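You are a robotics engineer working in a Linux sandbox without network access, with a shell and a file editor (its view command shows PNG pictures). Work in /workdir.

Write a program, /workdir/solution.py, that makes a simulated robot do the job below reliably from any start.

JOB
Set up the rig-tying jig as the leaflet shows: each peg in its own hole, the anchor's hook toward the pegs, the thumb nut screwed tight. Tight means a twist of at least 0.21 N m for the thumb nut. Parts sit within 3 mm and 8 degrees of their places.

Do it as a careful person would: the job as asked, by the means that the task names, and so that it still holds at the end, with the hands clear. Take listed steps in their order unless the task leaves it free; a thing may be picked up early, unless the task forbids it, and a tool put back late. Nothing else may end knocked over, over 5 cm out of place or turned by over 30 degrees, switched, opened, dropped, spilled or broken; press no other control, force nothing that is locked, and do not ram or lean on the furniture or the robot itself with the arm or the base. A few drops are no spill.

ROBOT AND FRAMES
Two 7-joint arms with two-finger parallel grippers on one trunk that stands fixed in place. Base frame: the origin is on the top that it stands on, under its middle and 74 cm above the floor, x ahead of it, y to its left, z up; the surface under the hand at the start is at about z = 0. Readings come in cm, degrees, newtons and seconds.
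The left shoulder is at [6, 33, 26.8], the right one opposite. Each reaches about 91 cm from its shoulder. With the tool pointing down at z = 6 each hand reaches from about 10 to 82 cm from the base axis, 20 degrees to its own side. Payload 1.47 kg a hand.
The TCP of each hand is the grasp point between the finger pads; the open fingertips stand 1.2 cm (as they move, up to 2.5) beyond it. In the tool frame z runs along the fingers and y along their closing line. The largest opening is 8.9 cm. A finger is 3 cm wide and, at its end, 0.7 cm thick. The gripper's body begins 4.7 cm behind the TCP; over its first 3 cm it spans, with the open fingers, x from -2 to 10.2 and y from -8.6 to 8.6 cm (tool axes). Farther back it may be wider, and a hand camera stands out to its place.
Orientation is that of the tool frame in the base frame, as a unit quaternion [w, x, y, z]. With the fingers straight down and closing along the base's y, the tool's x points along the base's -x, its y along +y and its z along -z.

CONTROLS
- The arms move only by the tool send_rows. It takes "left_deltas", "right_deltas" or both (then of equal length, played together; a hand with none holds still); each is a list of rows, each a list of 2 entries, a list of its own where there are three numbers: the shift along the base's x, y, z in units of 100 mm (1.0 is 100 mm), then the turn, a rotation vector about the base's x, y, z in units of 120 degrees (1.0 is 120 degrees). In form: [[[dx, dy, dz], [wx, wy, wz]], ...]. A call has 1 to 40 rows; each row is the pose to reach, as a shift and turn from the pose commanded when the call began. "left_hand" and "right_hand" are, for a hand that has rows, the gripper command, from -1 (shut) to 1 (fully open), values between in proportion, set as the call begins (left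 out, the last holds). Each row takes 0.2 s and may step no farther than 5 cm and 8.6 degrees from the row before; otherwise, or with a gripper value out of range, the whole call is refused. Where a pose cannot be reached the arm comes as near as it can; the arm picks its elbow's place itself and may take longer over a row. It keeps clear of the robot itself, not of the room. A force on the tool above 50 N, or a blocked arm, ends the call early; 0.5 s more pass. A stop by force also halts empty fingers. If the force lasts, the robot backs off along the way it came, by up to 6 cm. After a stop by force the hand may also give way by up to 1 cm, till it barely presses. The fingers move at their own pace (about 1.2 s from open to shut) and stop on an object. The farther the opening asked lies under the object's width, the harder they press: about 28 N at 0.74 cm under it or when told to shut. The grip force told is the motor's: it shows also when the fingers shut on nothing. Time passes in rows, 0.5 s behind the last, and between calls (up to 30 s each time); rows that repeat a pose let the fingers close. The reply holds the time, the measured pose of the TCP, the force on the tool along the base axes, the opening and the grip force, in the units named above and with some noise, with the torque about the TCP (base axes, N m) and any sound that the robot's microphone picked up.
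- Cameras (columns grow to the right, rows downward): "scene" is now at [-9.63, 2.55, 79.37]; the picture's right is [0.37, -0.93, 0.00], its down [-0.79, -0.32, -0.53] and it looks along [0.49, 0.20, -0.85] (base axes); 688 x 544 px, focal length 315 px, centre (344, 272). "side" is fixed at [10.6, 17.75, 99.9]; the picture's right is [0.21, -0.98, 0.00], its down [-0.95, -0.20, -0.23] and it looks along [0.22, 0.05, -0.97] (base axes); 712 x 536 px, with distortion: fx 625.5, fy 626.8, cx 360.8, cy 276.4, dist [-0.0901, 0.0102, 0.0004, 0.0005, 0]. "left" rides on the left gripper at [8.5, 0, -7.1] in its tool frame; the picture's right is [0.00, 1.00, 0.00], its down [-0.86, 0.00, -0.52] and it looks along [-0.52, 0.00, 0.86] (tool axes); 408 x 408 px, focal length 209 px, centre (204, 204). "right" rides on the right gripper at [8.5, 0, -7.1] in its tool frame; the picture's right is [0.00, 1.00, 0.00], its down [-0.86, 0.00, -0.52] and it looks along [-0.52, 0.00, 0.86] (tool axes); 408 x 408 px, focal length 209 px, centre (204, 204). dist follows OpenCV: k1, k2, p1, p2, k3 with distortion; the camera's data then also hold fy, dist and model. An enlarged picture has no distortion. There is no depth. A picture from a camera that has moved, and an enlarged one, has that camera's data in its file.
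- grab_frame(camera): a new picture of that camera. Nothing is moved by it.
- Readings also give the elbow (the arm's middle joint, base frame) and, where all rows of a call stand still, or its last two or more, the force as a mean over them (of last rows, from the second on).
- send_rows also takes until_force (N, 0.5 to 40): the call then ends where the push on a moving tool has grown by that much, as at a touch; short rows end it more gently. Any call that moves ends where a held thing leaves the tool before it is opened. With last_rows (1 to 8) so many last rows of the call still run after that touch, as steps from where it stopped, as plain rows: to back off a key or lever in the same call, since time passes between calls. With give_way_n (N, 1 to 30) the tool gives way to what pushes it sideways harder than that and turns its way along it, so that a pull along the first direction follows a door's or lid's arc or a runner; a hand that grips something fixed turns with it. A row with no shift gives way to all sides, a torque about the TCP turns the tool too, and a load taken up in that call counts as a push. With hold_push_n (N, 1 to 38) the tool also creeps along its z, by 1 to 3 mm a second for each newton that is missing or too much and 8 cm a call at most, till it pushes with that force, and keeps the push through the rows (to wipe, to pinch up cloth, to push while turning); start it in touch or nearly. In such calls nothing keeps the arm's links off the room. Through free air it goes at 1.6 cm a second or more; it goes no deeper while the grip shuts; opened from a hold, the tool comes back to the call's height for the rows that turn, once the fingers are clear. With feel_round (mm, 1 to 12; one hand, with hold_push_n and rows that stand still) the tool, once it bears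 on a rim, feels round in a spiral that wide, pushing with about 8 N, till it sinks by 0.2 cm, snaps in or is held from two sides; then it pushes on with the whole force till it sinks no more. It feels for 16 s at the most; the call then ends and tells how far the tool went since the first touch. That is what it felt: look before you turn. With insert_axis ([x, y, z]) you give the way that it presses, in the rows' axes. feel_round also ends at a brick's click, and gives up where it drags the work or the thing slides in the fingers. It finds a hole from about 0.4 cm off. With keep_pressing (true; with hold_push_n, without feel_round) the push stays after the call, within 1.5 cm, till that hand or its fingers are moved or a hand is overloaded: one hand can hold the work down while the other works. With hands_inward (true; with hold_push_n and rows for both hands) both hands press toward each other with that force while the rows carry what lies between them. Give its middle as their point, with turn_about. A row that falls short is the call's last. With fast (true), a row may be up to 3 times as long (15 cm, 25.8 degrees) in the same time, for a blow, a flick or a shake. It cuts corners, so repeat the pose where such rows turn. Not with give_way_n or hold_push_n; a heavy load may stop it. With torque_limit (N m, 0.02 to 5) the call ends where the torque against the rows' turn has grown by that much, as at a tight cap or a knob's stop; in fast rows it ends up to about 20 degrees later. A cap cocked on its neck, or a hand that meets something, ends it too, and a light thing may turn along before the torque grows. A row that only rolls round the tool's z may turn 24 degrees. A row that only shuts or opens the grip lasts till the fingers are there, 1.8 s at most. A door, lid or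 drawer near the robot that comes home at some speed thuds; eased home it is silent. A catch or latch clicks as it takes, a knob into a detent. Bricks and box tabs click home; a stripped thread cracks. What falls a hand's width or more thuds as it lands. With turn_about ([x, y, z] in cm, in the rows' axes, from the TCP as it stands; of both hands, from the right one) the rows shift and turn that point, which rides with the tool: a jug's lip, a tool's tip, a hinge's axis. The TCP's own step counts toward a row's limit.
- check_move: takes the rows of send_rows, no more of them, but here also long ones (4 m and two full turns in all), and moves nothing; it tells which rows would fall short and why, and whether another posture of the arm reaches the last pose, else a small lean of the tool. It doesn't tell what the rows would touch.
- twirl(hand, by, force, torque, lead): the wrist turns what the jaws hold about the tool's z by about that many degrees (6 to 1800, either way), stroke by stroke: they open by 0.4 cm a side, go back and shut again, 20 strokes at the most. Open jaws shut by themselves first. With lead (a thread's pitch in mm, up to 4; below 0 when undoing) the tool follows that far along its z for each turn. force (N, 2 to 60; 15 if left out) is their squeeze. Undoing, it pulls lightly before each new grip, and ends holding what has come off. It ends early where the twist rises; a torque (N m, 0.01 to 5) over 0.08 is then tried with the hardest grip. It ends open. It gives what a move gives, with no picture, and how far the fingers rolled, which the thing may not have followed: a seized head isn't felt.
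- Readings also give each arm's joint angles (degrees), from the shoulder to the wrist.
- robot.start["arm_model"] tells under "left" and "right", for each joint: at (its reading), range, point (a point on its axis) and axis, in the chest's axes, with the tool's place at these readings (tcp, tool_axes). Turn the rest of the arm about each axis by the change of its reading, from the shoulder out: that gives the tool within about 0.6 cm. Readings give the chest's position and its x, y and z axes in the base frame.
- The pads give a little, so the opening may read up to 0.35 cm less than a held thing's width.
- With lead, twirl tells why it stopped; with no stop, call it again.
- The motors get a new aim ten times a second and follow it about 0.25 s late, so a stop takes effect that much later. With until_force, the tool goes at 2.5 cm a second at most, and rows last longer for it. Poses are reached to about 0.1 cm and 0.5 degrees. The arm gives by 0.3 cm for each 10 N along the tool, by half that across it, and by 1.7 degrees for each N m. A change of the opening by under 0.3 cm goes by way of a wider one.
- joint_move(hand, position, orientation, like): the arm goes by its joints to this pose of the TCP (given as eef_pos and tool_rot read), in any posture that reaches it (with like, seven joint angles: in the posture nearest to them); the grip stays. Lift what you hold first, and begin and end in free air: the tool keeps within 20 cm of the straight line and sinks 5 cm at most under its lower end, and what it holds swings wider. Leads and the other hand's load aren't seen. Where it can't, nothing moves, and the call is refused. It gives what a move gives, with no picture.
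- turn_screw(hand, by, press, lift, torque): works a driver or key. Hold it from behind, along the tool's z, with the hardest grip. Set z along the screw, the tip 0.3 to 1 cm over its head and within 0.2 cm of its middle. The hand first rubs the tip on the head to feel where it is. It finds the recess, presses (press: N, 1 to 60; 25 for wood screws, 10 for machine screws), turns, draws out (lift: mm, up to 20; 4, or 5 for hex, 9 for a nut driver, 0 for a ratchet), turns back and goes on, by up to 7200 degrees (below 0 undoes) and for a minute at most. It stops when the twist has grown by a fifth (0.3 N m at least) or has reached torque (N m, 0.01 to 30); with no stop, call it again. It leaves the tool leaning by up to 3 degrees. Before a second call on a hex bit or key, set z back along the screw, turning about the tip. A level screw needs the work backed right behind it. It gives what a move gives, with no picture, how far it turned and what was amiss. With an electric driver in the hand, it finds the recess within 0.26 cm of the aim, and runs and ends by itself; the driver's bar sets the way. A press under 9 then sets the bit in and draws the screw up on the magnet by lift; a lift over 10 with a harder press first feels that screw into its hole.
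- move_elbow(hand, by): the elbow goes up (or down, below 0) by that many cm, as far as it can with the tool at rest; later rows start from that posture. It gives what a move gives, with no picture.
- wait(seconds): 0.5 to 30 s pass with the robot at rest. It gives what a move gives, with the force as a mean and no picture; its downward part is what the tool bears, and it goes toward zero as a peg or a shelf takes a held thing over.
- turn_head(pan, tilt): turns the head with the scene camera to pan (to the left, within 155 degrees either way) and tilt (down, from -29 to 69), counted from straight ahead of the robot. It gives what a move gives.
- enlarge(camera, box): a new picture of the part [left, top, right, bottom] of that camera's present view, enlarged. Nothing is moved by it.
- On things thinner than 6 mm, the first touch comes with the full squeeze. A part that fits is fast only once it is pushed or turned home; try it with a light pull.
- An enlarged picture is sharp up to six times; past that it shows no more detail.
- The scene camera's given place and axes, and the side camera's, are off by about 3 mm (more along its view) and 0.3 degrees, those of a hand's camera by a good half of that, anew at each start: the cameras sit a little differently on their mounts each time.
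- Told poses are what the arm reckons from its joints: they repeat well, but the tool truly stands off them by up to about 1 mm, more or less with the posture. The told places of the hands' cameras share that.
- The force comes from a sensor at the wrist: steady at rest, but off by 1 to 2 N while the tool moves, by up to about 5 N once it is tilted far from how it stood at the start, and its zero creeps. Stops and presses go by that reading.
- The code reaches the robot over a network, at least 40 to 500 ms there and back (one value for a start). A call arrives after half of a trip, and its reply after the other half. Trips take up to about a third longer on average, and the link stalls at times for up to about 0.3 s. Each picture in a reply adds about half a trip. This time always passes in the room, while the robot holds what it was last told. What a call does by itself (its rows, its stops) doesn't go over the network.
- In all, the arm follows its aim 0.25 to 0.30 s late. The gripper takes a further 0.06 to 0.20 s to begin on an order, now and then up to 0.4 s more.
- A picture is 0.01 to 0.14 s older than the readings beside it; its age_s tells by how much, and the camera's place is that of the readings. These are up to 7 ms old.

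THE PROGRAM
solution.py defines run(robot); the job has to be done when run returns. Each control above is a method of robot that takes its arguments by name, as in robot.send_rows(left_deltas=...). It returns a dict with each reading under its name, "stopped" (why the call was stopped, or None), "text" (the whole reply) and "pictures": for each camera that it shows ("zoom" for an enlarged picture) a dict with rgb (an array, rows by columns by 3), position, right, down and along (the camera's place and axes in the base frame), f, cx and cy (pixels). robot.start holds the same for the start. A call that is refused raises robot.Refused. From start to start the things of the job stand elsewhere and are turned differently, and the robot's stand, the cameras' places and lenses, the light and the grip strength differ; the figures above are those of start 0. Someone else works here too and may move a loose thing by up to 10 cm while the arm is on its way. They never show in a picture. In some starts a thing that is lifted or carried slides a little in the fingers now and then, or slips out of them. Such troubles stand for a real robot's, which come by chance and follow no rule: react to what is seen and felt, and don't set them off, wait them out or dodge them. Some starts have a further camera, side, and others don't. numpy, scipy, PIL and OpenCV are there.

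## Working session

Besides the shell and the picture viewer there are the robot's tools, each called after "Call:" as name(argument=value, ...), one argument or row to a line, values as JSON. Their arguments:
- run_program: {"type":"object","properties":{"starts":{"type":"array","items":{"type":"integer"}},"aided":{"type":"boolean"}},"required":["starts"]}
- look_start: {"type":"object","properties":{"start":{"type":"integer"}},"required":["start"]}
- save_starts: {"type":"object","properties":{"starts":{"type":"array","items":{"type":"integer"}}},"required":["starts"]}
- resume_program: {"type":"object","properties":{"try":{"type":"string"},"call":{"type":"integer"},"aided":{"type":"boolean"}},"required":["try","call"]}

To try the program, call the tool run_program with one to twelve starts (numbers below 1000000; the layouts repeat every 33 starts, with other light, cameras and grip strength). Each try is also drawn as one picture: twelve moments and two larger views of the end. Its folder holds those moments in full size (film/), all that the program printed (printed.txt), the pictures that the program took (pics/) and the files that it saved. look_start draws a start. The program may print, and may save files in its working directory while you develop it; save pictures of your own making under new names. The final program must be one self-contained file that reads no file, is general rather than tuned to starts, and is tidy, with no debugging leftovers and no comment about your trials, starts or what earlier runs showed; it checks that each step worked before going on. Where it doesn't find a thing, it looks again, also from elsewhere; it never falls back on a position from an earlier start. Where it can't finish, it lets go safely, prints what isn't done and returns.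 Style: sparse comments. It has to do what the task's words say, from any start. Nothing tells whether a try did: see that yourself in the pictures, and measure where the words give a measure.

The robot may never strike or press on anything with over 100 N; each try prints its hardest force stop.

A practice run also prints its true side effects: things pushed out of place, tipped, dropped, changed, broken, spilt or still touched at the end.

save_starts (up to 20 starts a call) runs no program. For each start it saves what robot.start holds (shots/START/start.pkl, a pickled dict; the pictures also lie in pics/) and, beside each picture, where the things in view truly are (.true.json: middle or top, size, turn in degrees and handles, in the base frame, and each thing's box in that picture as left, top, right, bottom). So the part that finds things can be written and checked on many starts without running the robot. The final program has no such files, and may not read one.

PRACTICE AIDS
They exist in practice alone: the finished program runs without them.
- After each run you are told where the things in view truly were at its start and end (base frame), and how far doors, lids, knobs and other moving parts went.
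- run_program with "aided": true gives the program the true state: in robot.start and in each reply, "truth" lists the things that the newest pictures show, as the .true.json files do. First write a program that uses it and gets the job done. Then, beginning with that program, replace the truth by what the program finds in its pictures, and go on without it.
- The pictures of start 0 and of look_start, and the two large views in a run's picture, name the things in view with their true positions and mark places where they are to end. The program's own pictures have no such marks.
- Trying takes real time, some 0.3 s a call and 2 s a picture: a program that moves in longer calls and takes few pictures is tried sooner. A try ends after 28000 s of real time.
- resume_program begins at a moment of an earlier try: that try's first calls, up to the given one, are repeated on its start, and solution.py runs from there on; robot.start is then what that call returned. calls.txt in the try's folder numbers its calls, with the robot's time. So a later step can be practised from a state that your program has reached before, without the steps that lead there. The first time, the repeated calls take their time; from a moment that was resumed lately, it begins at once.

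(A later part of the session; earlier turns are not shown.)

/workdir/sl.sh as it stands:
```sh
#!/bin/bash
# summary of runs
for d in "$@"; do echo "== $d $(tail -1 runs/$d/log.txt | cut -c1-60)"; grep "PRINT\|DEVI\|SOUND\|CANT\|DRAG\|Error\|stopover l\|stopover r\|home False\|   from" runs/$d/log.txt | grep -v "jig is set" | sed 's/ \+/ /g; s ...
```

```bash
cd /workdir && ./sl.sh $(ls runs | grep '^030_') 2>&1 | cut -c1-170 | head -150
```

```text
== 030_start104  480  1133 END
 132 285 PRINT CHAOS drop blue peg at [ 37. -19. 10.] tilt 50
 134 290 dropped on purpose.
 190 407 the fingers did not close well on the blue peg.
 234 502 DEVIATES [ 97. 1. -21. 132. 0. 48. 12.] [ 79. 1. -4. 132. -0. 48. 12.]
 268 573 PRINT CHAOS drop felt pad at [ 27. -15. 11.] tilt 32
 270 577 dropped on purpose.
 358 759 PRINT CHAOS drop brake disc at [ 32. -15. 11.] tilt 5
 360 763 dropped on purpose.
 373 790 a part slipped out of the fingers.
== 030_start106  514  1252 END
 95 228 from [134. -25. -91. 122. 116. -34. 93.] [52. 13. 21.] to [101. 8. -73. 111. 61. 28. 115.] [59. -1. 36.] gaps [9.3 9.4 9.5 9.6 9.7] open 1.58
 96 228 from [134. -25. -91. 122. 116. -34. 93.] [52. 13. 21.] to [117. -8. -82. 117. 89. -3. 104.] [62. 6. 37.] gaps [9.3 9.4 9.4 9.4 9.5] open 1.58
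 99 232 from [114. -6. -80. 117. 90. -1. 104.] [62. 6. 37.] to [101. 8. -73. 111. 61. 28. 115.] [59. -1. 36.] gaps [9.5 9.6 9.6 9.7 9.7] open 1.58
 102 238 PRINT CHAOS drop guide at [44. 27. 10.] tilt 43
 104 241 dropped on purpose.
 120 287 DRAG 2s ('left', array([-0.04, 14. , 0. ]), array([51.48, 21.19, 3.44]), np.float64(21.999999999999996))
 135 338 DRAG 4s ('left', array([0.51, 1.93, 0. ]), array([51.76, 34.99, 3.35]), np.float64(45.00000000000001))
 147 379 DRAG 4s ('left', array([-0.04, 14. , 0. ]), array([52.08, 34.9 , 2.98]), np.float64(44.999999999999986))
 377 851 PRINT CHAOS drop spool at [48. 26. 11.] tilt 18
 378 853 SOUND heard: thud
 379 855 dropped on purpose.
 417 938 PRINT CHAOS drop brake disc at [49. 9. 11.] tilt 6
 419 942 dropped on purpose.
== 030_start107  552  1093 END
 66 139 from [ 38. -50. -75. 135. -14. 3. -96.] [50. 68. 38.] to [ 108. 21. -129. 150. -96. -11. -33.] [49. 41. 17.] gaps [ 9.1 9.4 9.7 10.1 10. ] open 3.29
 83 179 check anchor home False lift 0.18 at [30.76 18.75 4.36] tilt 0 yaw 1 ERR [-1.54 0.55 0.16] (tilt 90 yaw -86.0) sc 2.9 e 0.49 p 0.40 #9
 88 185 check anchor home False lift 1.36 at [30.77 18.71 5.52] tilt 0 yaw 0 ERR [-1.53 0.51 1.32] (tilt 90 yaw -86.0) sc -2.3 e 0.25 p 0.28 #11
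 93 192 check anchor home False lift -0.03 at [30.15 18.08 4.11] tilt 0 yaw -90 ERR [-2.15 -0.12 -0.09] (tilt 90 yaw -86.0) sc -2.6 e 0.18 p 0.34 #13
 98 197 check anchor home False lift 0.02 at [30.15 18.07 4.17] tilt 0 yaw -90 ERR [-2.15 -0.13 -0.03] (tilt 90 yaw -86.0) sc -2.4 e 0.19 p 0.34 #15
 103 204 check anchor home False lift 1.25 at [30.13 18.08 5.39] tilt 0 yaw -90 ERR [-2.17 -0.12 1.19] (tilt 90 yaw -86.0) sc -1.3 e 0.26 p 0.33 #17
 108 210 check anchor home False lift 0.46 at [30.85 18.72 4.58] tilt 0 yaw 1 ERR [-1.45 0.52 0.38] (tilt 90 yaw -86.0) sc -0.1 e 0.33 p 0.32 #19
 146 283 from [ 92. 40. -97. 138. -86. 12. -54.] [58. 40. 21.] to [ 153. 54. -128. 158. -131. -39. -12.] [29. 18. 14.] gaps [9.8 9.7 7.1 8.6 9.1] open 3.29
 178 335 PRINT CHAOS drop guide at [48. -6. 9.] tilt 14
 180 339 dropped on purpose.
 183 349 DEVIATES [ 32. -2. -11. 144. 83. 32. -120.] [ 8. -2. 13. 144. 83. 32. -120.]
 237 431 PRINT CHAOS drop red peg at [24. 28. 10.] tilt 28
 239 434 dropped on purpose.
 351 612 from [ 52. -46. -19. 169. 141. -30. 41.] [29. 27. 14.] to [ 38. -9. -8. 139. 93. 28. -52.] [48. 3. 25.] gaps [ 4. 9.1 9.4 9.9 10. ] open 1.41
 427 757 PRINT CHAOS drop brake disc at [45. 21. 11.] tilt 48
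 429 760 dropped on purpose.
 445 785 a part slipped out of the fingers.
== 030_start109 1065  3020 END
 104 259 the anchor is not where it was.
 172 430 PRINT CHAOS drop anchor at [45. 3. 10.] tilt 36
 174 434 dropped on purpose.
 181 457 the anchor is not where it was.
 222 564 the anchor is not where it was.
 226 580 the anchor is not where it was.
 266 696 the anchor is not where it was.
 326 853 the anchor is not where it was.
 385 1000 the anchor is not where it was.
 460 1222 the anchor is not where it was.
 547 1485 the anchor is not where it was.
 635 1768 the anchor is not where it was.
 641 1788 the anchor is not where it was.
 645 1808 DRAG 4s ('left', array([-0.52, -1.93, 0. ]), array([57.03, 32.87, 2.9 ]), np.float64(45.0))
 659 1849 the anchor is not where it was.
 792 2238 the anchor is not where it was.
 930 2648 the anchor was not found.
 988 2793 the anchor is not where it was.
1046 2938 the anchor is not where it was.
1050 2960 the anchor is not where it was.
1056 2984 the anchor is not where it was.
1061 3005 the anchor is not where it was.
1061 3005 PRINT Stopped because the anchor could not be fitted. Not done: anchor, guide, red peg, blue peg, yellow peg, blue peg, red peg, felt pad, spool, brake disc, th
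== 030_start111  560  1215 END
 39 86 DEVIATES [ 48. -1. -64. 113. 4. 55. 57.] [ 66. -3. -81. 113. 0. 55. 60.]
 62 148 PRINT CHAOS drop anchor at [34. 18. 11.] tilt 58
 64 151 dropped on purpose.
 162 364 PRINT CHAOS drop red peg at [ 30. -17. 10.] tilt 29
 164 368 dropped on purpose.
 353 714 PRINT CHAOS drop brake disc at [37. 19. 11.] tilt 10
 354 716 SOUND heard: thud
 355 718 dropped on purpose.
 369 746 a part slipped out of the fingers.
 383 771 a part slipped out of the fingers.
 398 798 a part slipped out of the fingers.
 413 824 a part slipped out of the fingers.
 427 849 a part slipped out of the fingers.
 440 873 a part slipped out of the fingers.
 453 898 a part slipped out of the fingers.
== 030_start113  513  1119 END
 73 177 PRINT CHAOS drop anchor at [29. 3. 10.] tilt 41
 74 179 SOUND heard: thud
 75 181 dropped on purpose.
 81 193 the anchor is not where it was.
 119 279 from [ 68. 14. -11. 125. 73. 2. 142.] [ 44. -12. 16.] to [ 69. 7. -29. 134. 110. -26. 140.] [50. 18. 16.] gaps [10.1 10.1 10.2 10.2 10.2] open 2.0
 243 502 DEVIATES [-24. 1. 3. 132. -0. 48. 12.] [-48. 1. 27. 132. -1. 48. 12.]
 253 516 from [-41. -18. 34. 138. -70. -5. 18.] [59. 30. 33.] to [ -61. -37. 68. 144. -139. -59. 24.] [27. 21. 14.] gaps [9.1 9.1 9. 9. 5.6] open 1.36
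 254 516 from [-41. -18. 34. 138. -70. -5. 18.] [59. 30. 33.] to [ -51. -27. 51. 141. -104. -32. 21.] [47. 16. 24.] gaps [9.1 9.1 9.1 9.1 9. ] open 1.36
 303 600 from [ 33. -2. -6. 145. -67. -2. 51.] [46. 5. 16.] to [ -12. 5. 4. 148. -130. -50. 36.] [30. 18. 13.] gaps [8.9 8.9 8.9 8.9 8.9] open 3.96
 305 605 PRINT CHAOS drop felt pad at [30. 17. 11.] tilt 37
 307 608 dropped on purpose.
 311 617 DEVIATES [-22. 0. -7. 137. -99. -22. 28.] [ 8. -0. -37. 137. -97. -22. 27.]
 399 793 PRINT CHAOS drop brake disc at [44. -1. 11.] tilt 29
 401 797 dropped on purpose.
 468 1055 DEVIATES [ 27. -1. -42. 114. -3. 54. -15.] [ 49. -2. -64. 114. -5. 54. -14.]
== 030_start117  481  1103 END
 149 306 the yellow peg is not where it was.
 160 335 PRINT CHAOS drop yellow peg at [40. 5. 10.] tilt 49
 161 336 SOUND heard: thud
 162 338 dropped on purpose.
 176 367 from [ 25. 3. 14. 135. 46. 32. -89.] [40. 2. 14.] to [ 25. 13. 8. 124. 48. 65. 48.] [35. 3. 14.] gaps [9.2 9.9 9.7 9.1 8.8] open 0.33
 176 367 a part slipped out of the fingers.
 188 389 from [ 12. 15. 9. 130. 72. 62. -138.] [42. -0. 13.] to [ 25. 12. 15. 118. 28. 63. 54.] [35. 3. 14.] gaps [ 8.8 9.2 10.2 9.2 8.8] open 1.36
 285 584 from [59. 29. 1. 98. -1. 38. 1.] [ 38. -23. 14.] to [ 38. 6. -15. 134. -92. -21. 24.] [45. -0. 18.] gaps [9.3 9.2 9.1 9.1 9. ] open 5.39
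 287 587 from [ 47. 17. -6. 116. -47. 9. 13.] [ 52. -12. 20.] to [ 38. 6. -15. 134. -92. -21. 24.] [45. -0. 18.] gaps [9.1 9.1 9.1 9. 9. ] open 5.39
 290 593 PRINT CHAOS drop spool at [25. 23. 11.] tilt 16
 292 597 dropped on purpose.
 334 688 PRINT CHAOS drop brake disc at [36. 6. 11.] tilt 22
 336 692 dropped on purpose.
 350 719 a part slipped out of the fingers.
== 030_start78  637  1297 END
 62 138 PRINT CHAOS drop anchor at [27. 0. 11.] tilt 75
 64 141 dropped on purpose.
 327 623 PRINT CHAOS drop spool at [36. 7. 11.] tilt 5
 329 626 dropped on purpose.
 401 756 the spool is not where it was.
 505 961 PRINT CHAOS drop brake disc at [47. 9. 11.] tilt 7
 506 963 SOUND heard: thud
 507 965 dropped on purpose.
 549 1030 from [ 68. 14. -7. 117. 2. 50. 150.] [ 30. -12. 13.] to [ 69. 14. -7. 117. 2. 50. 150.] [ 30. -12. 13.] gaps [9.9 9.9 9.9 9.9 9.9] open 2.0
 549 1030 a part slipped out of the fingers.
```

```bash
cd /workdir && cat src/a_base.py src/b_arm.py src/c_kit.py
```

```text
"""Sets up the rig-tying jig after its leaflet. Lengths in cm, angles in degrees, poses as 4x4 matrices."""
import copy
import heapq
import itertools
from collections import Counter
from contextlib import suppress
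from functools import cache, cached_property
from types import SimpleNamespace

import cv2
import numpy as np
from numpy.lib.stride_tricks import sliding_window_view
from scipy.sparse import csr_matrix
from scipy.spatial.transform import Rotation

X, Y, Z = np.eye(3)
HANDS = ("left", "right")


class Trouble(Exception):
    """A step did not work out; it may be tried again."""


class Impasse(Trouble):
    """A move can't be made that way."""


# ---------------------------------------------------------------- geometry

def unit(v):
    return v / np.maximum(np.linalg.norm(v, axis=-1, keepdims=True), 1e-12)


def shift(x=0.0, y=0.0, z=0.0):
    pose = np.eye(4)
    pose[:3, 3] = x, y, z
    return pose


def turn(axis, angle, about=(0.0, 0.0, 0.0)):
    """Turn(s) about a line; angle may be an array."""
    a = np.radians(np.asarray(angle, float))[..., None, None]
    k = np.cross(np.eye(3), axis)
    rot = np.eye(3) + np.sin(a) * k + (1 - np.cos(a)) * (k @ k)
    pose = np.zeros(rot.shape[:-2] + (4, 4))
    pose[..., :3, :3], pose[..., :3, 3], pose[..., 3, 3] = rot, about - rot @ about, 1
    return pose


def frame(point, z, x):
    """The pose at point with this z axis and its x axis as near to x as can be."""
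    z = unit(np.asarray(z, float))
    y = unit(np.cross(z, x))
    pose = np.eye(4)
    pose[:3] = np.column_stack([np.cross(y, z), y, z, point])
    return pose


def nudge(pose, step, about):
    """Shifts a pose by step[:3] and turns it about a point by the vector step[3:] (radians)."""
    move = np.eye(4)
    move[:3, :3] = Rotation.from_rotvec(step[3:6]).as_matrix()
    move[:3, 3] = about - move[:3, :3] @ about + step[:3]
    return move @ pose


def carry(pose, points):
    return np.asarray(points) @ np.swapaxes(pose[..., :3, :3], -1, -2) + (
        pose[..., None, :3, 3] if np.ndim(points) > 1 else pose[..., :3, 3])


def inverse(pose):
    return np.linalg.inv(pose)


def angle_between(a, b):
    return np.degrees(np.arccos(np.clip(np.sum(unit(a) * unit(b), -1), -1, 1)))


def turn_between(a, b):
    return Rotation.from_matrix(b[:3, :3] @ a[:3, :3].T).as_rotvec(degrees=True)


def apart(a, b):
    """Distance and angle between two poses."""
    return np.array([np.linalg.norm(a[:3, 3] - b[:3, 3]), np.linalg.norm(turn_between(a, b))])


def heading(v):
    return np.degrees(np.arctan2(v[..., 1], v[..., 0]))


def wrap(angle, period=360.0):
    return (angle + period / 2) % period - period / 2


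def balls(start, end, radius, count):
    return np.column_stack([np.linspace(start, end, count), np.full(count, radius)])


DOWN = turn(Y, 180)


def box(size, middle, paint=None):
    return SimpleNamespace(pose=shift(*middle), half=np.array(size) / 2, round=False, paint=paint)


def rod(radius, start, end, paint=None):
    """A cylinder between two points, or between two heights on the z axis."""
    start, end = (np.array(p, float) if np.ndim(p) else p * Z for p in (start, end))
    half = np.array([radius, radius, np.linalg.norm(end - start) / 2])
    pose = frame((start + end) / 2, end - start, [1, 0.01, 0.01])
    return SimpleNamespace(pose=pose, half=half, round=True, paint=paint)


def moved(solids, pose):
    return [SimpleNamespace(**{**vars(solid), "pose": pose @ solid.pose}) for solid in solids]


def distance(solid, points):
    """Signed distance from a solid."""
    local = (points - solid.pose[:3, 3]) @ solid.pose[:3, :3]
    if solid.round:
        out = np.stack([np.hypot(local[..., 0], local[..., 1]), np.abs(local[..., 2])], -1) - solid.half[1:]
    else:
        out = np.abs(local) - solid.half
    return np.linalg.norm(np.maximum(out, 0), axis=-1) + np.minimum(out.max(-1), 0)


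def solid_gap(group, solids, enough=3.0):
    """Least gap between each set of balls (..., n, 4) and the solids, told up to enough."""
    flat = group.reshape(-1, 4)
    gap = np.full(len(flat), enough)
    for solid in solids:
        extent = np.abs(solid.pose[:3, :3]) @ solid.half + enough
        near = np.flatnonzero(flat[:, 2] - flat[:, 3] < solid.pose[2, 3] + extent[2])
        near = near[(np.abs(flat[near, :2] - solid.pose[:2, 3]) < extent[:2] + flat[near, 3:]).all(1)]
        gap[near] = np.minimum(gap[near], distance(solid, flat[near, :3]) - flat[near, 3])
    return gap.reshape(group.shape[:-1]).min(-1)


def hidden(points, eye, solids):
    """Which points lie in or behind a solid, seen from eye (one place, or one for each point)."""
    covered = np.zeros(points.shape[:-1], bool)
    for solid in solids:
        start = (points - solid.pose[:3, 3]) @ solid.pose[:3, :3]
        way = (eye - points) @ solid.pose[:3, :3] + 1e-9
        half = solid.half - 0.02
        first, second = (-half - start) / way, (half - start) / way
        enter, leave = np.minimum(first, second), np.maximum(first, second)
        if solid.round:
            a = np.sum(way[..., :2] ** 2, -1)
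            b = np.sum(way[..., :2] * start[..., :2], -1) / a
            root = np.sqrt(np.maximum(b * b - (np.sum(start[..., :2] ** 2, -1) - half[0] ** 2) / a, 0))
            enter[..., 0], leave[..., 0] = -b - root, -b + root
        covered |= np.maximum(enter.max(-1), 0) < np.minimum(leave.min(-1), 1)
    return covered


# ---------------------------------------------------------------- the robot's body

HOME = np.array([0.0, 0, 0, 90, 0, 90, 0])
# Balls (x, y, z, radius) round the right arm's links in the posture HOME, from its shoulder.
LINK_BALLS = (
    np.array([[0, 0, -26.8, 6.4], [0, 0, -23, 5.7], [0, 0, -19, 5.2], [0, 0, -15.5, 4.8], [0, 0, -12, 4.5]]),
    np.vstack([balls([0, -1, -8], [0, -2.5, 0], 4.8, 3), [[0, 2.5, 0, 4.8]]]),
    np.vstack([balls([0, 5, 0], [0, 8.5, 0], 4.9, 2), balls([0, 8.5, 4], [0, 8.5, 12], 4.7, 3),
               balls([0, 5, 12.5], [0, 0, 12.5], 4.8, 2), [[0, 0, 17, 4.7]]]),
    np.vstack([balls([0.5, 0.5, 21.5], [5.2, 3, 29.3], 4.6, 3), [[5.2, -1.5, 29.3, 4.5]]]),
    np.vstack([balls([5.2, -6.5, 29.3], [13, -7, 37], 4.4, 3), balls([14.5, -3, 37], [16, 1.5, 37], 4.5, 2),
               [[22, 0, 37, 4.3]]]),
    np.vstack([balls([26, 0, 37], [29, 0, 37], 4.3, 2), balls([31, -5, 37], [39.5, -7, 37], 3.6, 3)]),
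    np.vstack([[[39.5, -1, 37, 3.9], [43, 0, 37, 4.3]], balls([47.1, 0, 38.5], [47.1, 0, 32], 4.1, 3)]),
)
MAST = np.vstack([[[0, 0, 0, 5.2], [0, 0, 4, 4.5], [4, 0, 9, 3.2]], balls([-1, 0, 9], [-8, 0, 75], 3.0, 18)])
# The space round an arm's foot from which the robot keeps a hand.
POST = rod(7.7, (1.2, 0, -5), (1.2, 0, 40))
# Coarse balls round the hand, in the tool frame.
HAND_BALLS = np.vstack([
    [[0, 0, -16.5, 4.1], [8.9, 0, -8.2, 2.4], [5.5, 0, -10.5, 1.5], [-4.5, 0, -10, 2.7]],
    balls([0, -2, -12.5], [0, 2, -12.5], 3.8, 2), balls([0, -2.8, -7.8], [0, 2.8, -7.8], 3.6, 3),
    balls([0, -5.8, -5], [0, 5.8, -5], 1.7, 2), balls([0, -2.6, -2.5], [0, 2.6, -2.5], 2.0, 2),
    balls([0, -1.6, 0.9], [0, 1.6, 0.9], 1.9, 2)])
LENS = np.array([8.5, 0, -7.1])
FULL_OPENING = 8.9


def finger_tip(opening):
    """How far the fingertips stand beyond the TCP; the fingers swing on links 5.5 cm long."""
    return np.sqrt(5.5 ** 2 - (opening / 2 - 0.85) ** 2) - 2.96


@cache
def hand_points(opening):
    """Fine balls round the hand at this opening, in the tool frame; the fingers' come first."""
    tip, inner = finger_tip(opening), opening / 2
    finger = [[x, inner + 0.35, tip - z, 0.35] for x in np.linspace(-1.25, 1.25, 5) for z in (0.35, 1, 1.8, 2.7, 3.6)]
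    finger += [[x, inner + 0.9, tip - z, 0.45] for x in (-0.4, 0.4) for z in (1.2, 2, 3, 4)]
    finger += [[x, inner + 1.1, tip - 4.6, 0.7] for x in (-0.8, 0.8)]
    finger += [[0, inner + 1.1 + y, tip - 4.6 - z, 0.9] for y, z in ((1, 1), (2.2, 2), (3.3, 2.8))]
    finger = np.array(finger)
    body = [[x, y, -5.9, 1.2] for x in (-1.5, 1.5) for y in np.linspace(-4.2, 4.2, 5)]
    body += [[x, y, z, 0.5] for x, z in ((7.6, -7.9), (9.4, -7.2), (10.2, -8.6)) for y in (-0.9, 0.9)]
    body += [[-5.2, y, z, 0.5] for y in (-1.4, 1.4) for z in (-8.7, -11.4)]
    return np.vstack([finger, finger * [1, -1, 1, 1], body, HAND_BALLS[[0, 2, 4, 5, 6, 7, 8]]])


def ball_gap(a, b):
    """Least gap between the sets of balls a (..., n, 4) and b (..., m, 4)."""
    spans = np.linalg.norm(a[..., :, None, :3] - b[..., None, :, :3], axis=-1)
    return (spans - a[..., :, None, 3] - b[..., None, :, 3]).min((-1, -2))


def carry_balls(pose, group):
    centres = carry(pose, group[:, :3])
    return np.concatenate([centres, np.broadcast_to(group[:, 3:], centres.shape[:-1] + (1,))], -1)


class Arm:
    """Kinematics and shape of one arm."""

    def __init__(self, start, hand):
        model = start["arm_model"][hand]
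        self.range = np.array(model["range"])
        self.axis = unit(np.array(model["axis"]))
        self.point = np.array(model["point"]) + start["chest position"]
        tool = frame(np.add(model["tcp"], start["chest position"]), model["tool_axes"][2], model["tool_axes"][0])
        links = self.links(2 * HOME - model["at"])
        self.axis = np.array([link[:3, :3] @ a for link, a in zip(links, self.axis)])
        self.point = np.array([carry(link, p) for link, p in zip(links, self.point)])
        self.tool = links[7] @ tool
        self.shoulder = self.point[1]
        self.side = 1 if hand == "right" else -1
        self.shape = [group * [1, self.side, 1, 1] + np.append(self.shoulder, 0) for group in LINK_BALLS]
        self.shape.append(carry_balls(self.tool, HAND_BALLS))

    def links(self, joints):
        chain = [np.broadcast_to(np.eye(4), np.shape(joints)[:-1] + (4, 4))]
        for i in range(7):
            chain.append(chain[-1] @ turn(self.axis[i], joints[..., i] - HOME[i], self.point[i]))
        return chain

    def pose(self, joints):
        return self.links(joints)[7] @ self.tool

    def body(self, joints):
        return [carry_balls(link, group) for link, group in zip(self.links(joints), self.shape)]

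    def slack(self, joints):
        return np.minimum(joints - self.range[:, 0], self.range[:, 1] - joints).min(-1)

    def postures(self, pose, rolls=np.arange(-168.0, 169, 6)):
        """All joint angles that give this tool pose, at these angles of the last joint."""
        sixth = pose @ inverse(self.tool) @ turn(self.axis[6], -rolls, self.point[6])
        wrist = carry(sixth, self.point[5]) - self.shoulder
        upper, fore = (self.point[3] - self.shoulder)[::2], (self.point[5] - self.point[3])[::2]
        a, b = np.linalg.norm(upper), np.linalg.norm(fore)
        bend = (np.sum(wrist ** 2, -1) - a * a - b * b) / (2 * a * b)
        elbow = np.degrees(np.arccos(np.clip(bend, -1, 1)) - np.arccos(upper @ fore / a / b))
        fourth = turn(self.axis[3], elbow, self.point[3])
        reach, along = unit(carry(fourth, self.point[5]) - self.shoulder), unit(wrist)
        forearm = fourth[:, :3, :3] @ X
        c = np.sum(forearm * reach, -1)
        normal = unit(forearm - c[:, None] * reach)
        hinge = sixth[:, :3, :3] @ Y
        lean = np.sum(hinge * along, -1)
        first = unit(hinge - lean[:, None] * along)
        swivel = -c * lean / np.sqrt(np.maximum((1 - c * c) * (1 - lean * lean), 1e-12))
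        valid = (np.abs(bend) < 1) & (np.abs(swivel) < 1)
        second = np.sqrt(np.maximum(1 - swivel ** 2, 0))[:, None] * np.cross(along, first)
        unturned, found = np.stack([reach, normal, np.cross(reach, normal)], -2), []
        for way, flip in itertools.product((1, -1), repeat=2):
            n = swivel[:, None] * first + way * second
            third = np.stack([along, n, np.cross(along, n)], -1) @ unturned
            rest = np.swapaxes(third @ fourth[:, :3, :3], 1, 2) @ sixth[:, :3, :3]
            joints = np.degrees(np.column_stack([
                self.side * np.arctan2(flip * third[:, 1, 2], flip * third[:, 0, 2]),
                flip * np.arccos(np.clip(third[:, 2, 2], -1, 1)),
                self.side * np.arctan2(flip * third[:, 2, 1], -flip * third[:, 2, 0]), np.radians(elbow),
                self.side * np.arctan2(rest[:, 2, 1], rest[:, 1, 1]), np.arctan2(rest[:, 0, 2], rest[:, 0, 0]),
                np.radians(rolls)])) + HOME * [1, 1, 1, 1, 1, 1, 0]
            joints[:, 5] = wrap(joints[:, 5])
            found.append(joints[valid & (self.slack(joints) > 0)])
        return np.vstack(found)

    def own_gap(self, body):
        trunk = np.concatenate(body[:3], -2)
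        gaps = [ball_gap(np.concatenate(body[5:], -2), trunk), ball_gap(np.concatenate(body[6:], -2), body[3]),
                ball_gap(body[7], body[4]), ball_gap(np.concatenate(body[3:5], -2), np.concatenate(body[:2], -2)),
                ball_gap(body[7][..., 1:, :], body[5]) + 1.5, ball_gap(body[2][..., 2:, :], body[0]) + 1.5]
        return np.min(gaps, 0)


# ---------------------------------------------------------------- the kit

# The jig's frame lies on the table under the plate's middle; x runs from the anchor to the spindle.
MAT_TOP, PLATE_TOP, SPINDLE_TOP, TENON = 1.2, 3.2, 7.2, 1.2
ANCHOR_X, GUIDE_X, SPINDLE_X = -15.8, 9.6, 14.6
HOLES = [(x, y) for y in (2.8, -2.8) for x in -12.0 + 3.6 * np.arange(6)]
THREAD_LEAD, TIGHT = 1.25, 0.21
BOARD = box((68, 32, MAT_TOP), (0, 5, MAT_TOP / 2))
PLATE = box((36, 11.6, PLATE_TOP - MAT_TOP), (0, 0, (PLATE_TOP + MAT_TOP) / 2))
SPINDLE = rod(0.4, (SPINDLE_X, 0, PLATE_TOP), (SPINDLE_X, 0, SPINDLE_TOP))
RACK = box((9.6, 15.1, 1.4), (-26.2, -0.5, 1.9))
STANDS = [rod(1.1, (7, 12, MAT_TOP), (7, 12, 2.1)), rod(1.5, (23.5, -5.5, MAT_TOP), (23.5, -5.5, 2.1))]
HOLDERS = [box((3.6, 3.6, 1.4), (x, 12, 1.9)) for x in (-15, -7)]
CLEATS = [box((24, 13.2, 0.6), (0, 0, 1.5)), box((37.6, 7, 0.6), (0, 0, 1.5))]
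LEVELS = [box((400, 400, 10), (0, 0, -5)), BOARD, PLATE, RACK, *STANDS, *HOLDERS]
SPARE_PEG = rod(0.9, (-29, -0.5, 2.6), (-29, -0.5, 5.9))
LEAFLET = moved([box((47, 20, 34), (0, 10, 17))], shift(0, 22.9, 0) @ turn(X, -30))[0]
WALL = box((400, 10, 200), (0, 46, 100))
UPRIGHT, OVER = np.eye(4), turn(Y, 180)
ON_BACK, ON_HOOK, ON_SIDES = turn(Y, -90), turn(Y, 58), [turn(X, 90), turn(X, -90)]


def rims(solid, spacing):
    """Points along a solid's sharp edges, each with its piece of edge as a vector."""
    if solid.round:
        count = int(np.clip(2 * np.pi * solid.half[0] / spacing, 12, 48)) // 4 * 4
        ring = turn(Z, np.arange(count) * 360 / count)[:, :3]
        points = np.vstack([(ring[..., 0] + end * Z) * solid.half for end in (-1, 1)])
        pieces = np.vstack([ring[..., 1]] * 2) * 2 * np.pi * solid.half[0] / count
    else:
        points, pieces = [], []
        for axis, a, b in itertools.product(range(3), (-1, 1), (-1, 1)):
            count = int(np.clip(2 * solid.half[axis] / spacing, 2, 60))
            points += [np.roll([t, a, b], axis) * solid.half for t in (np.arange(count) + 0.5) * 2 / count - 1]
            pieces += [np.eye(3)[axis] * 2 * solid.half[axis] / count] * count
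    return carry(solid.pose, points), np.array(pieces) @ solid.pose[:3, :3].T


def skin(solid, spacing=0.35):
    """Points spread over a solid's surface, each with its piece of surface as a normal vector."""
    counts = np.ceil(2 * solid.half / spacing).astype(int)
    cell = 2 * solid.half / counts
    lines = [(np.arange(count) + 0.5) * step - half for count, step, half in zip(counts, cell, solid.half)]
    points, normals = [], []
    for axis, side in itertools.product([2] if solid.round else range(3), (-1, 1)):
        face = np.array(list(itertools.product(*[[side * solid.half[i]] if i == axis else lines[i] for i in range(3)])))
        face = face[np.hypot(face[:, 0], face[:, 1]) < (solid.half[0] - 0.04 if solid.round else np.inf)]
        points.append(face)
        normals.append(np.tile(side * np.eye(3)[axis] * cell.prod() / cell[axis], (len(face), 1)))
    if solid.round:
        ring = turn(Z, np.linspace(0, 360, 3 * counts[0], endpoint=False))[:, :3, 0]
        points += [ring * solid.half + z * Z for z in lines[2]]
        normals += [ring * 2 * np.pi * solid.half[0] / len(ring) * cell[2]] * counts[2]
    return carry(solid.pose, np.vstack(points)), np.vstack(normals) @ solid.pose[:3, :3].T


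class Shape:
    """The edges and painted faces of a set of solids; a later solid paints over an earlier one."""

    def __init__(self, solids, spacing=0.25):
        self.solids = solids
        self.edge, pieces = map(np.vstack, zip(*[rims(solid, spacing) for solid in solids]))
        self.height = self.edge[:, 2].max()
        self.middle = Z * self.height / 2
        self.radius = np.linalg.norm(self.edge - self.middle, axis=1).max()
        cores = []
        for solid in solids:
            count = int(np.round(2 * solid.half[2] / spacing)) * solid.round
            for share, side in itertools.product((np.arange(count) + 0.5) * 2 / max(count, 1) - 1, (-1, 1)):
                way = solid.pose[:3, 2] * solid.half[2]
                cores.append([*(solid.pose[:3, 3] + share * way), *(2 * way / count), side * solid.half[0]])
        self.cores = np.array(cores).reshape(-1, 7)
        self.pieces = np.vstack([pieces, self.cores[:, 3:6]])
        self.faces = {}
        for i, solid in enumerate(solids):
            if solid.paint:
                face = np.hstack(skin(solid))
                for later in solids[i + 1:]:
                    face = face[distance(later, face[:, :3]) > 0.01]
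                self.faces[solid.paint] = np.vstack([self.faces.get(solid.paint, face[:0]), face])

    def outline(self, poses, view, cover=()):
        """Edge points in the shape's frame, their pixels, the edges' normals there and their visible lengths."""
        eye = carry(inverse(poses), view.eye)[..., None, :]
        core, along, radius = self.cores[:, :3], unit(self.cores[:, 3:6]), self.cores[:, 6:]
        across = np.cross(along, eye - core)
        lean = np.clip(radius / np.maximum(np.linalg.norm(across, axis=-1, keepdims=True), 1e-6), -1, 1)
        flank = core + radius * (unit(across) * np.sqrt(1 - lean ** 2) + np.cross(unit(across), along) * lean)
        points = np.concatenate([np.broadcast_to(self.edge, flank.shape[:-2] + self.edge.shape), flank], -2)
        placed = carry(poses, points)
        pixels = view.pixels(placed)
        way = view.pixels(carry(poses, points + self.pieces)) - pixels
        shown = view.shows(pixels) & ~hidden(points, eye, self.solids) & ~hidden(placed, view.eye, cover)
        length = np.linalg.norm(way, axis=-1) / view.scale(placed) * shown
        return points, pixels, unit(way[..., ::-1] * [1, -1]), length

    def patches(self, paint, poses, view, cover=()):
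        """Pixels of the faces with this paint, and their visible areas; metal shows its colour only from above."""
        spots, normals = self.faces[paint][:, :3], self.faces[paint][:, 3:]
        eye = carry(inverse(poses), view.eye)[..., None, :]
        placed = carry(poses, spots)
        pixels = view.pixels(placed)
        area = np.maximum(np.sum(normals * unit(eye - spots), -1), 0) * view.shows(pixels)
        area *= ~hidden(np.broadcast_to(spots, placed.shape), eye, self.solids) & ~hidden(placed, view.eye, cover)
        if paint in ("steel", "brass"):
            area *= np.where(poses[..., 2, :3] @ unit(normals).T > 0.5, 1, 0.3 * (paint == "brass"))
        return pixels, area * np.clip(25 / np.linalg.norm(normals, axis=1).sum(), 1.5, 7)


class Kind(Shape):
    """A kind of part, its frame at its foot with z up as fitted. A pinch is a point, closing line, width and cost."""

    def __init__(self, name, solids, pinches, rests, turns=0, depth=1.0, squeeze=1.0):
        super().__init__(solids)
        self.name, self.rests, self.depth, self.squeeze = name, rests, depth, squeeze
        self.pinches = [(np.array(point, float), axis, width, cost) for point, axis, width, cost in pinches]
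        self.round = turns == 0
        self.twins = turn(Z, np.arange(0, 360, 360 / (turns or 24)))
        self.flat = self.height < 0.4
        self.reversible = self.round and not any(rest is OVER for rest in rests)

    def lowest(self, poses):
        return (poses[..., 2, :3] @ self.edge.T).min(-1) + poses[..., 2, 3]

    def lean(self, pose):
        """How far a pose is tilted from those in which the part rests on a level."""
        up = np.array([np.hypot(*pose[2, :2]), 0, pose[2, 2]]) if self.round else pose[2, :3]
        return min(angle_between((rest @ self.twins)[:, 2, :3], up).min() for rest in self.rests)

    def nearest(self, pose, other):
        """Of the poses that look like this one, the nearest to another."""
        if self.reversible and pose[:3, 2] @ other[:3, 2] < 0:
            pose = pose @ turn(Y, 180, self.middle)
        if self.round:
            return frame(pose[:3, 3], pose[:3, 2], np.cross(other[:3, 1], pose[:3, 2]) + 1e-6)
        return max(pose @ self.twins, key=lambda twin: np.sum(twin[:3, :3] * other[:3, :3]))


def peg(colour):
    solids = [rod(0.4, 0.15, 1.23, colour), rod(0.7, 1.23, 2.2, colour), rod(0.46, 2.38, 2.73, colour),
              rod(0.7, 2.94, 4.46, colour), rod(0.28, 0, 0.15)]
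    pinches = [((0, 0, 3.7), Y, 1.4, 0), ((0, 0, 1.7), Y, 1.4, 2), ((0, 0, 2.23), Z, 4.5, 3), ((0, 0, 4.15), Y, 1.4, 4)]
    return Kind(f"{colour} peg", solids, pinches, [UPRIGHT, ON_BACK, OVER], depth=1.5)


def washer(name, radius, thickness, paint):
    solids = [rod(radius, 0, thickness, paint), rod(0.53, 0, thickness)]
    return Kind(name, solids, [((0, 0, thickness / 2), Y, 2 * radius, 0)], [UPRIGHT], depth=0.5, squeeze=0.45)


PEGS = {colour: peg(colour) for colour in ("red", "yellow", "blue")}
ANCHOR = Kind(
    "anchor",
    [box((1.35, 1.35, 1.24), (0, 0, 0.62)), box((1.96, 1.96, 3.04), (0, 0, 2.76), "steel"),
     rod(0.2, (1, 0, 2.55), (1.78, 0, 2.55), "brass"), rod(0.2, (1.78, 0, 2.57), (2.08, 0, 2.92), "brass"),
     rod(0.2, (2.1, 0, 2.92), (2.1, 0, 3.64), "brass")],
    [((0, 0, 3.2), Y, 2.0, 0), ((0, 0, 1.9), Y, 2.0, 1.5), ((0.65, 0, 3.25), X, 3.3, 2), ((0, 0, 2.14), Z, 4.3, 3)],
    [UPRIGHT, ON_BACK, *ON_SIDES, OVER, ON_HOOK], turns=1, depth=1.2)
GUIDE = Kind(
    "guide",
    [box((0.97, 0.97, 1.22), (0, 0, 0.61), "black"), box((1.56, 1.56, 2.38), (0, 0, 2.41), "black"),
     rod(0.74, (-0.2, 0, 4.33), (0.2, 0, 4.33), "white"), rod(0.41, (-0.2, 0, 4.33), (0.2, 0, 4.33))],
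    [((0, 0, z), axis, 1.6, cost) for z, cost in ((2.8, 0), (2.0, 1.5)) for axis in (X, Y)]
    + [((0, 0, 2.53), Z, 5.1, 4)],
    [UPRIGHT, ON_BACK, ON_SIDES[0]], turns=2, depth=0.8)
FELT = washer("felt pad", 2.0, 0.3, "red")
DISC = washer("brake disc", 1.6, 0.2, "steel")
SPOOL = Kind(
    "spool",
    [rod(2.7, 0, 0.2, "black"), rod(2.55, 0.2, 2.0), rod(2.7, 2.0, 2.2, "black"), rod(2.2, 0, 2.2, "green"),
     rod(0.9, 0, 2.2, "black"), rod(0.55, 0, 2.2)],
    [((0, 0, 1.1), Y, 5.4, 0), ((0, 0, 1.1), Z, 2.2, 3)], [UPRIGHT, ON_BACK], depth=1.2)
NUT = Kind(
    "thumb nut", [rod(0.7, 0, 0.5), rod(1.48, 0.5, 1.5, "brass"), rod(0.43, 0, 1.5)],
    [((0, 0, 1.0), Y, 3.0, 0), ((0, 0, 1.25), Y, 3.0, 1), ((0, 0, 0.75), Y, 3.0, 1), ((0, 0, 0.75), Z, 1.5, 3)],
    [UPRIGHT, ON_BACK, OVER], depth=0.8)
JIG = Shape([PLATE, SPINDLE, box((1.47, 1.47, 0.2), (ANCHOR_X, 0, PLATE_TOP - 0.1)),
             box((1.07, 1.07, 0.2), (GUIDE_X, 0, PLATE_TOP - 0.1)),
             *[rod(0.43, (x, y, PLATE_TOP - 0.1), (x, y, PLATE_TOP)) for x, y in HOLES]])


def seats(pegs):
    """The steps in the leaflet's order: what goes where, and at what height its foot meets the jig."""
    sunk = PLATE_TOP - TENON
    steps = [(ANCHOR, ANCHOR_X, 0, sunk), (GUIDE, GUIDE_X, 0, sunk)]
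    steps += [(PEGS[colour], x, y, sunk) for (x, y), colour in sorted(pegs.items())]
    height = PLATE_TOP
    for kind in (FELT, SPOOL, DISC, NUT):
        steps.append((kind, SPINDLE_X, 0, height))
        height += kind.height
    return [SimpleNamespace(kind=kind, pose=shift(x, y, z), entry=PLATE_TOP if z == sunk else SPINDLE_TOP,
                            filled=False, tried=False, tight=kind is not NUT, misses=0) for kind, x, y, z in steps]


def where(part):
    return carry(part.pose, part.kind.middle)


class Bench:
    """Where the jig and the parts are believed to be."""

    def __init__(self):
        self.jig = None
        self.seats = []
        self.loose = []

    def missing(self, kind, least=0.0):
        """How many parts of a kind are neither fitted nor found with at least this score."""
        return (sum(seat.kind is kind and not seat.filled for seat in self.seats)
                - sum(part.kind is kind and part.score > least for part in self.loose))

    def fitted(self):
        return [SimpleNamespace(kind=seat.kind, pose=self.jig @ seat.pose) for seat in self.seats if seat.filled]

    def forget(self, part):
        self.loose = [other for other in self.loose if other is not part]

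    def supports(self, margin=0.0):
        solids = moved(LEVELS + CLEATS, self.jig)
        for solid in solids:
            solid.half = solid.half + [margin, margin, 0]
        return solids

    def things(self, but=None):
        solids = moved([SPINDLE, SPARE_PEG, LEAFLET], self.jig)
        for part in self.loose + self.fitted():
            if part is not but:
                solids += moved([solid for solid in part.kind.solids if solid.half.max() > 0.3], part.pose)
        return solids

    def room(self):
        """What an arm on its way keeps clear of."""
        low = box((400, 400, 20), (0, 0, SPINDLE_TOP + 0.3 - 10))
        if self.jig is None:
            return [low, box((40, 400, 28), (66, 0, 14))]
        return [low] + moved([LEAFLET, WALL], self.jig)

    def height(self, points):
        """Height of the surface under these points."""
        local = carry(inverse(self.jig), points)
        height = np.zeros(local.shape[:-1])
        for solid in LEVELS[1:]:
            level = np.concatenate([local[..., :2], np.full_like(local[..., :1], solid.pose[2, 3])], -1)
            height = np.maximum(height, (distance(solid, level) < 0) * (solid.pose[2, 3] + solid.half[2]))
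        return height

    def off_board(self, points):
        return distance(BOARD, carry(inverse(self.jig), points))

    def within(self, points):
        """Which points lie where a loose part may be."""
        x, y, _ = carry(inverse(self.jig), points).T
        return (np.abs(x) < 64) & (y > -38) & (y < np.where(np.abs(x) < 25, 23.5, 41))
```

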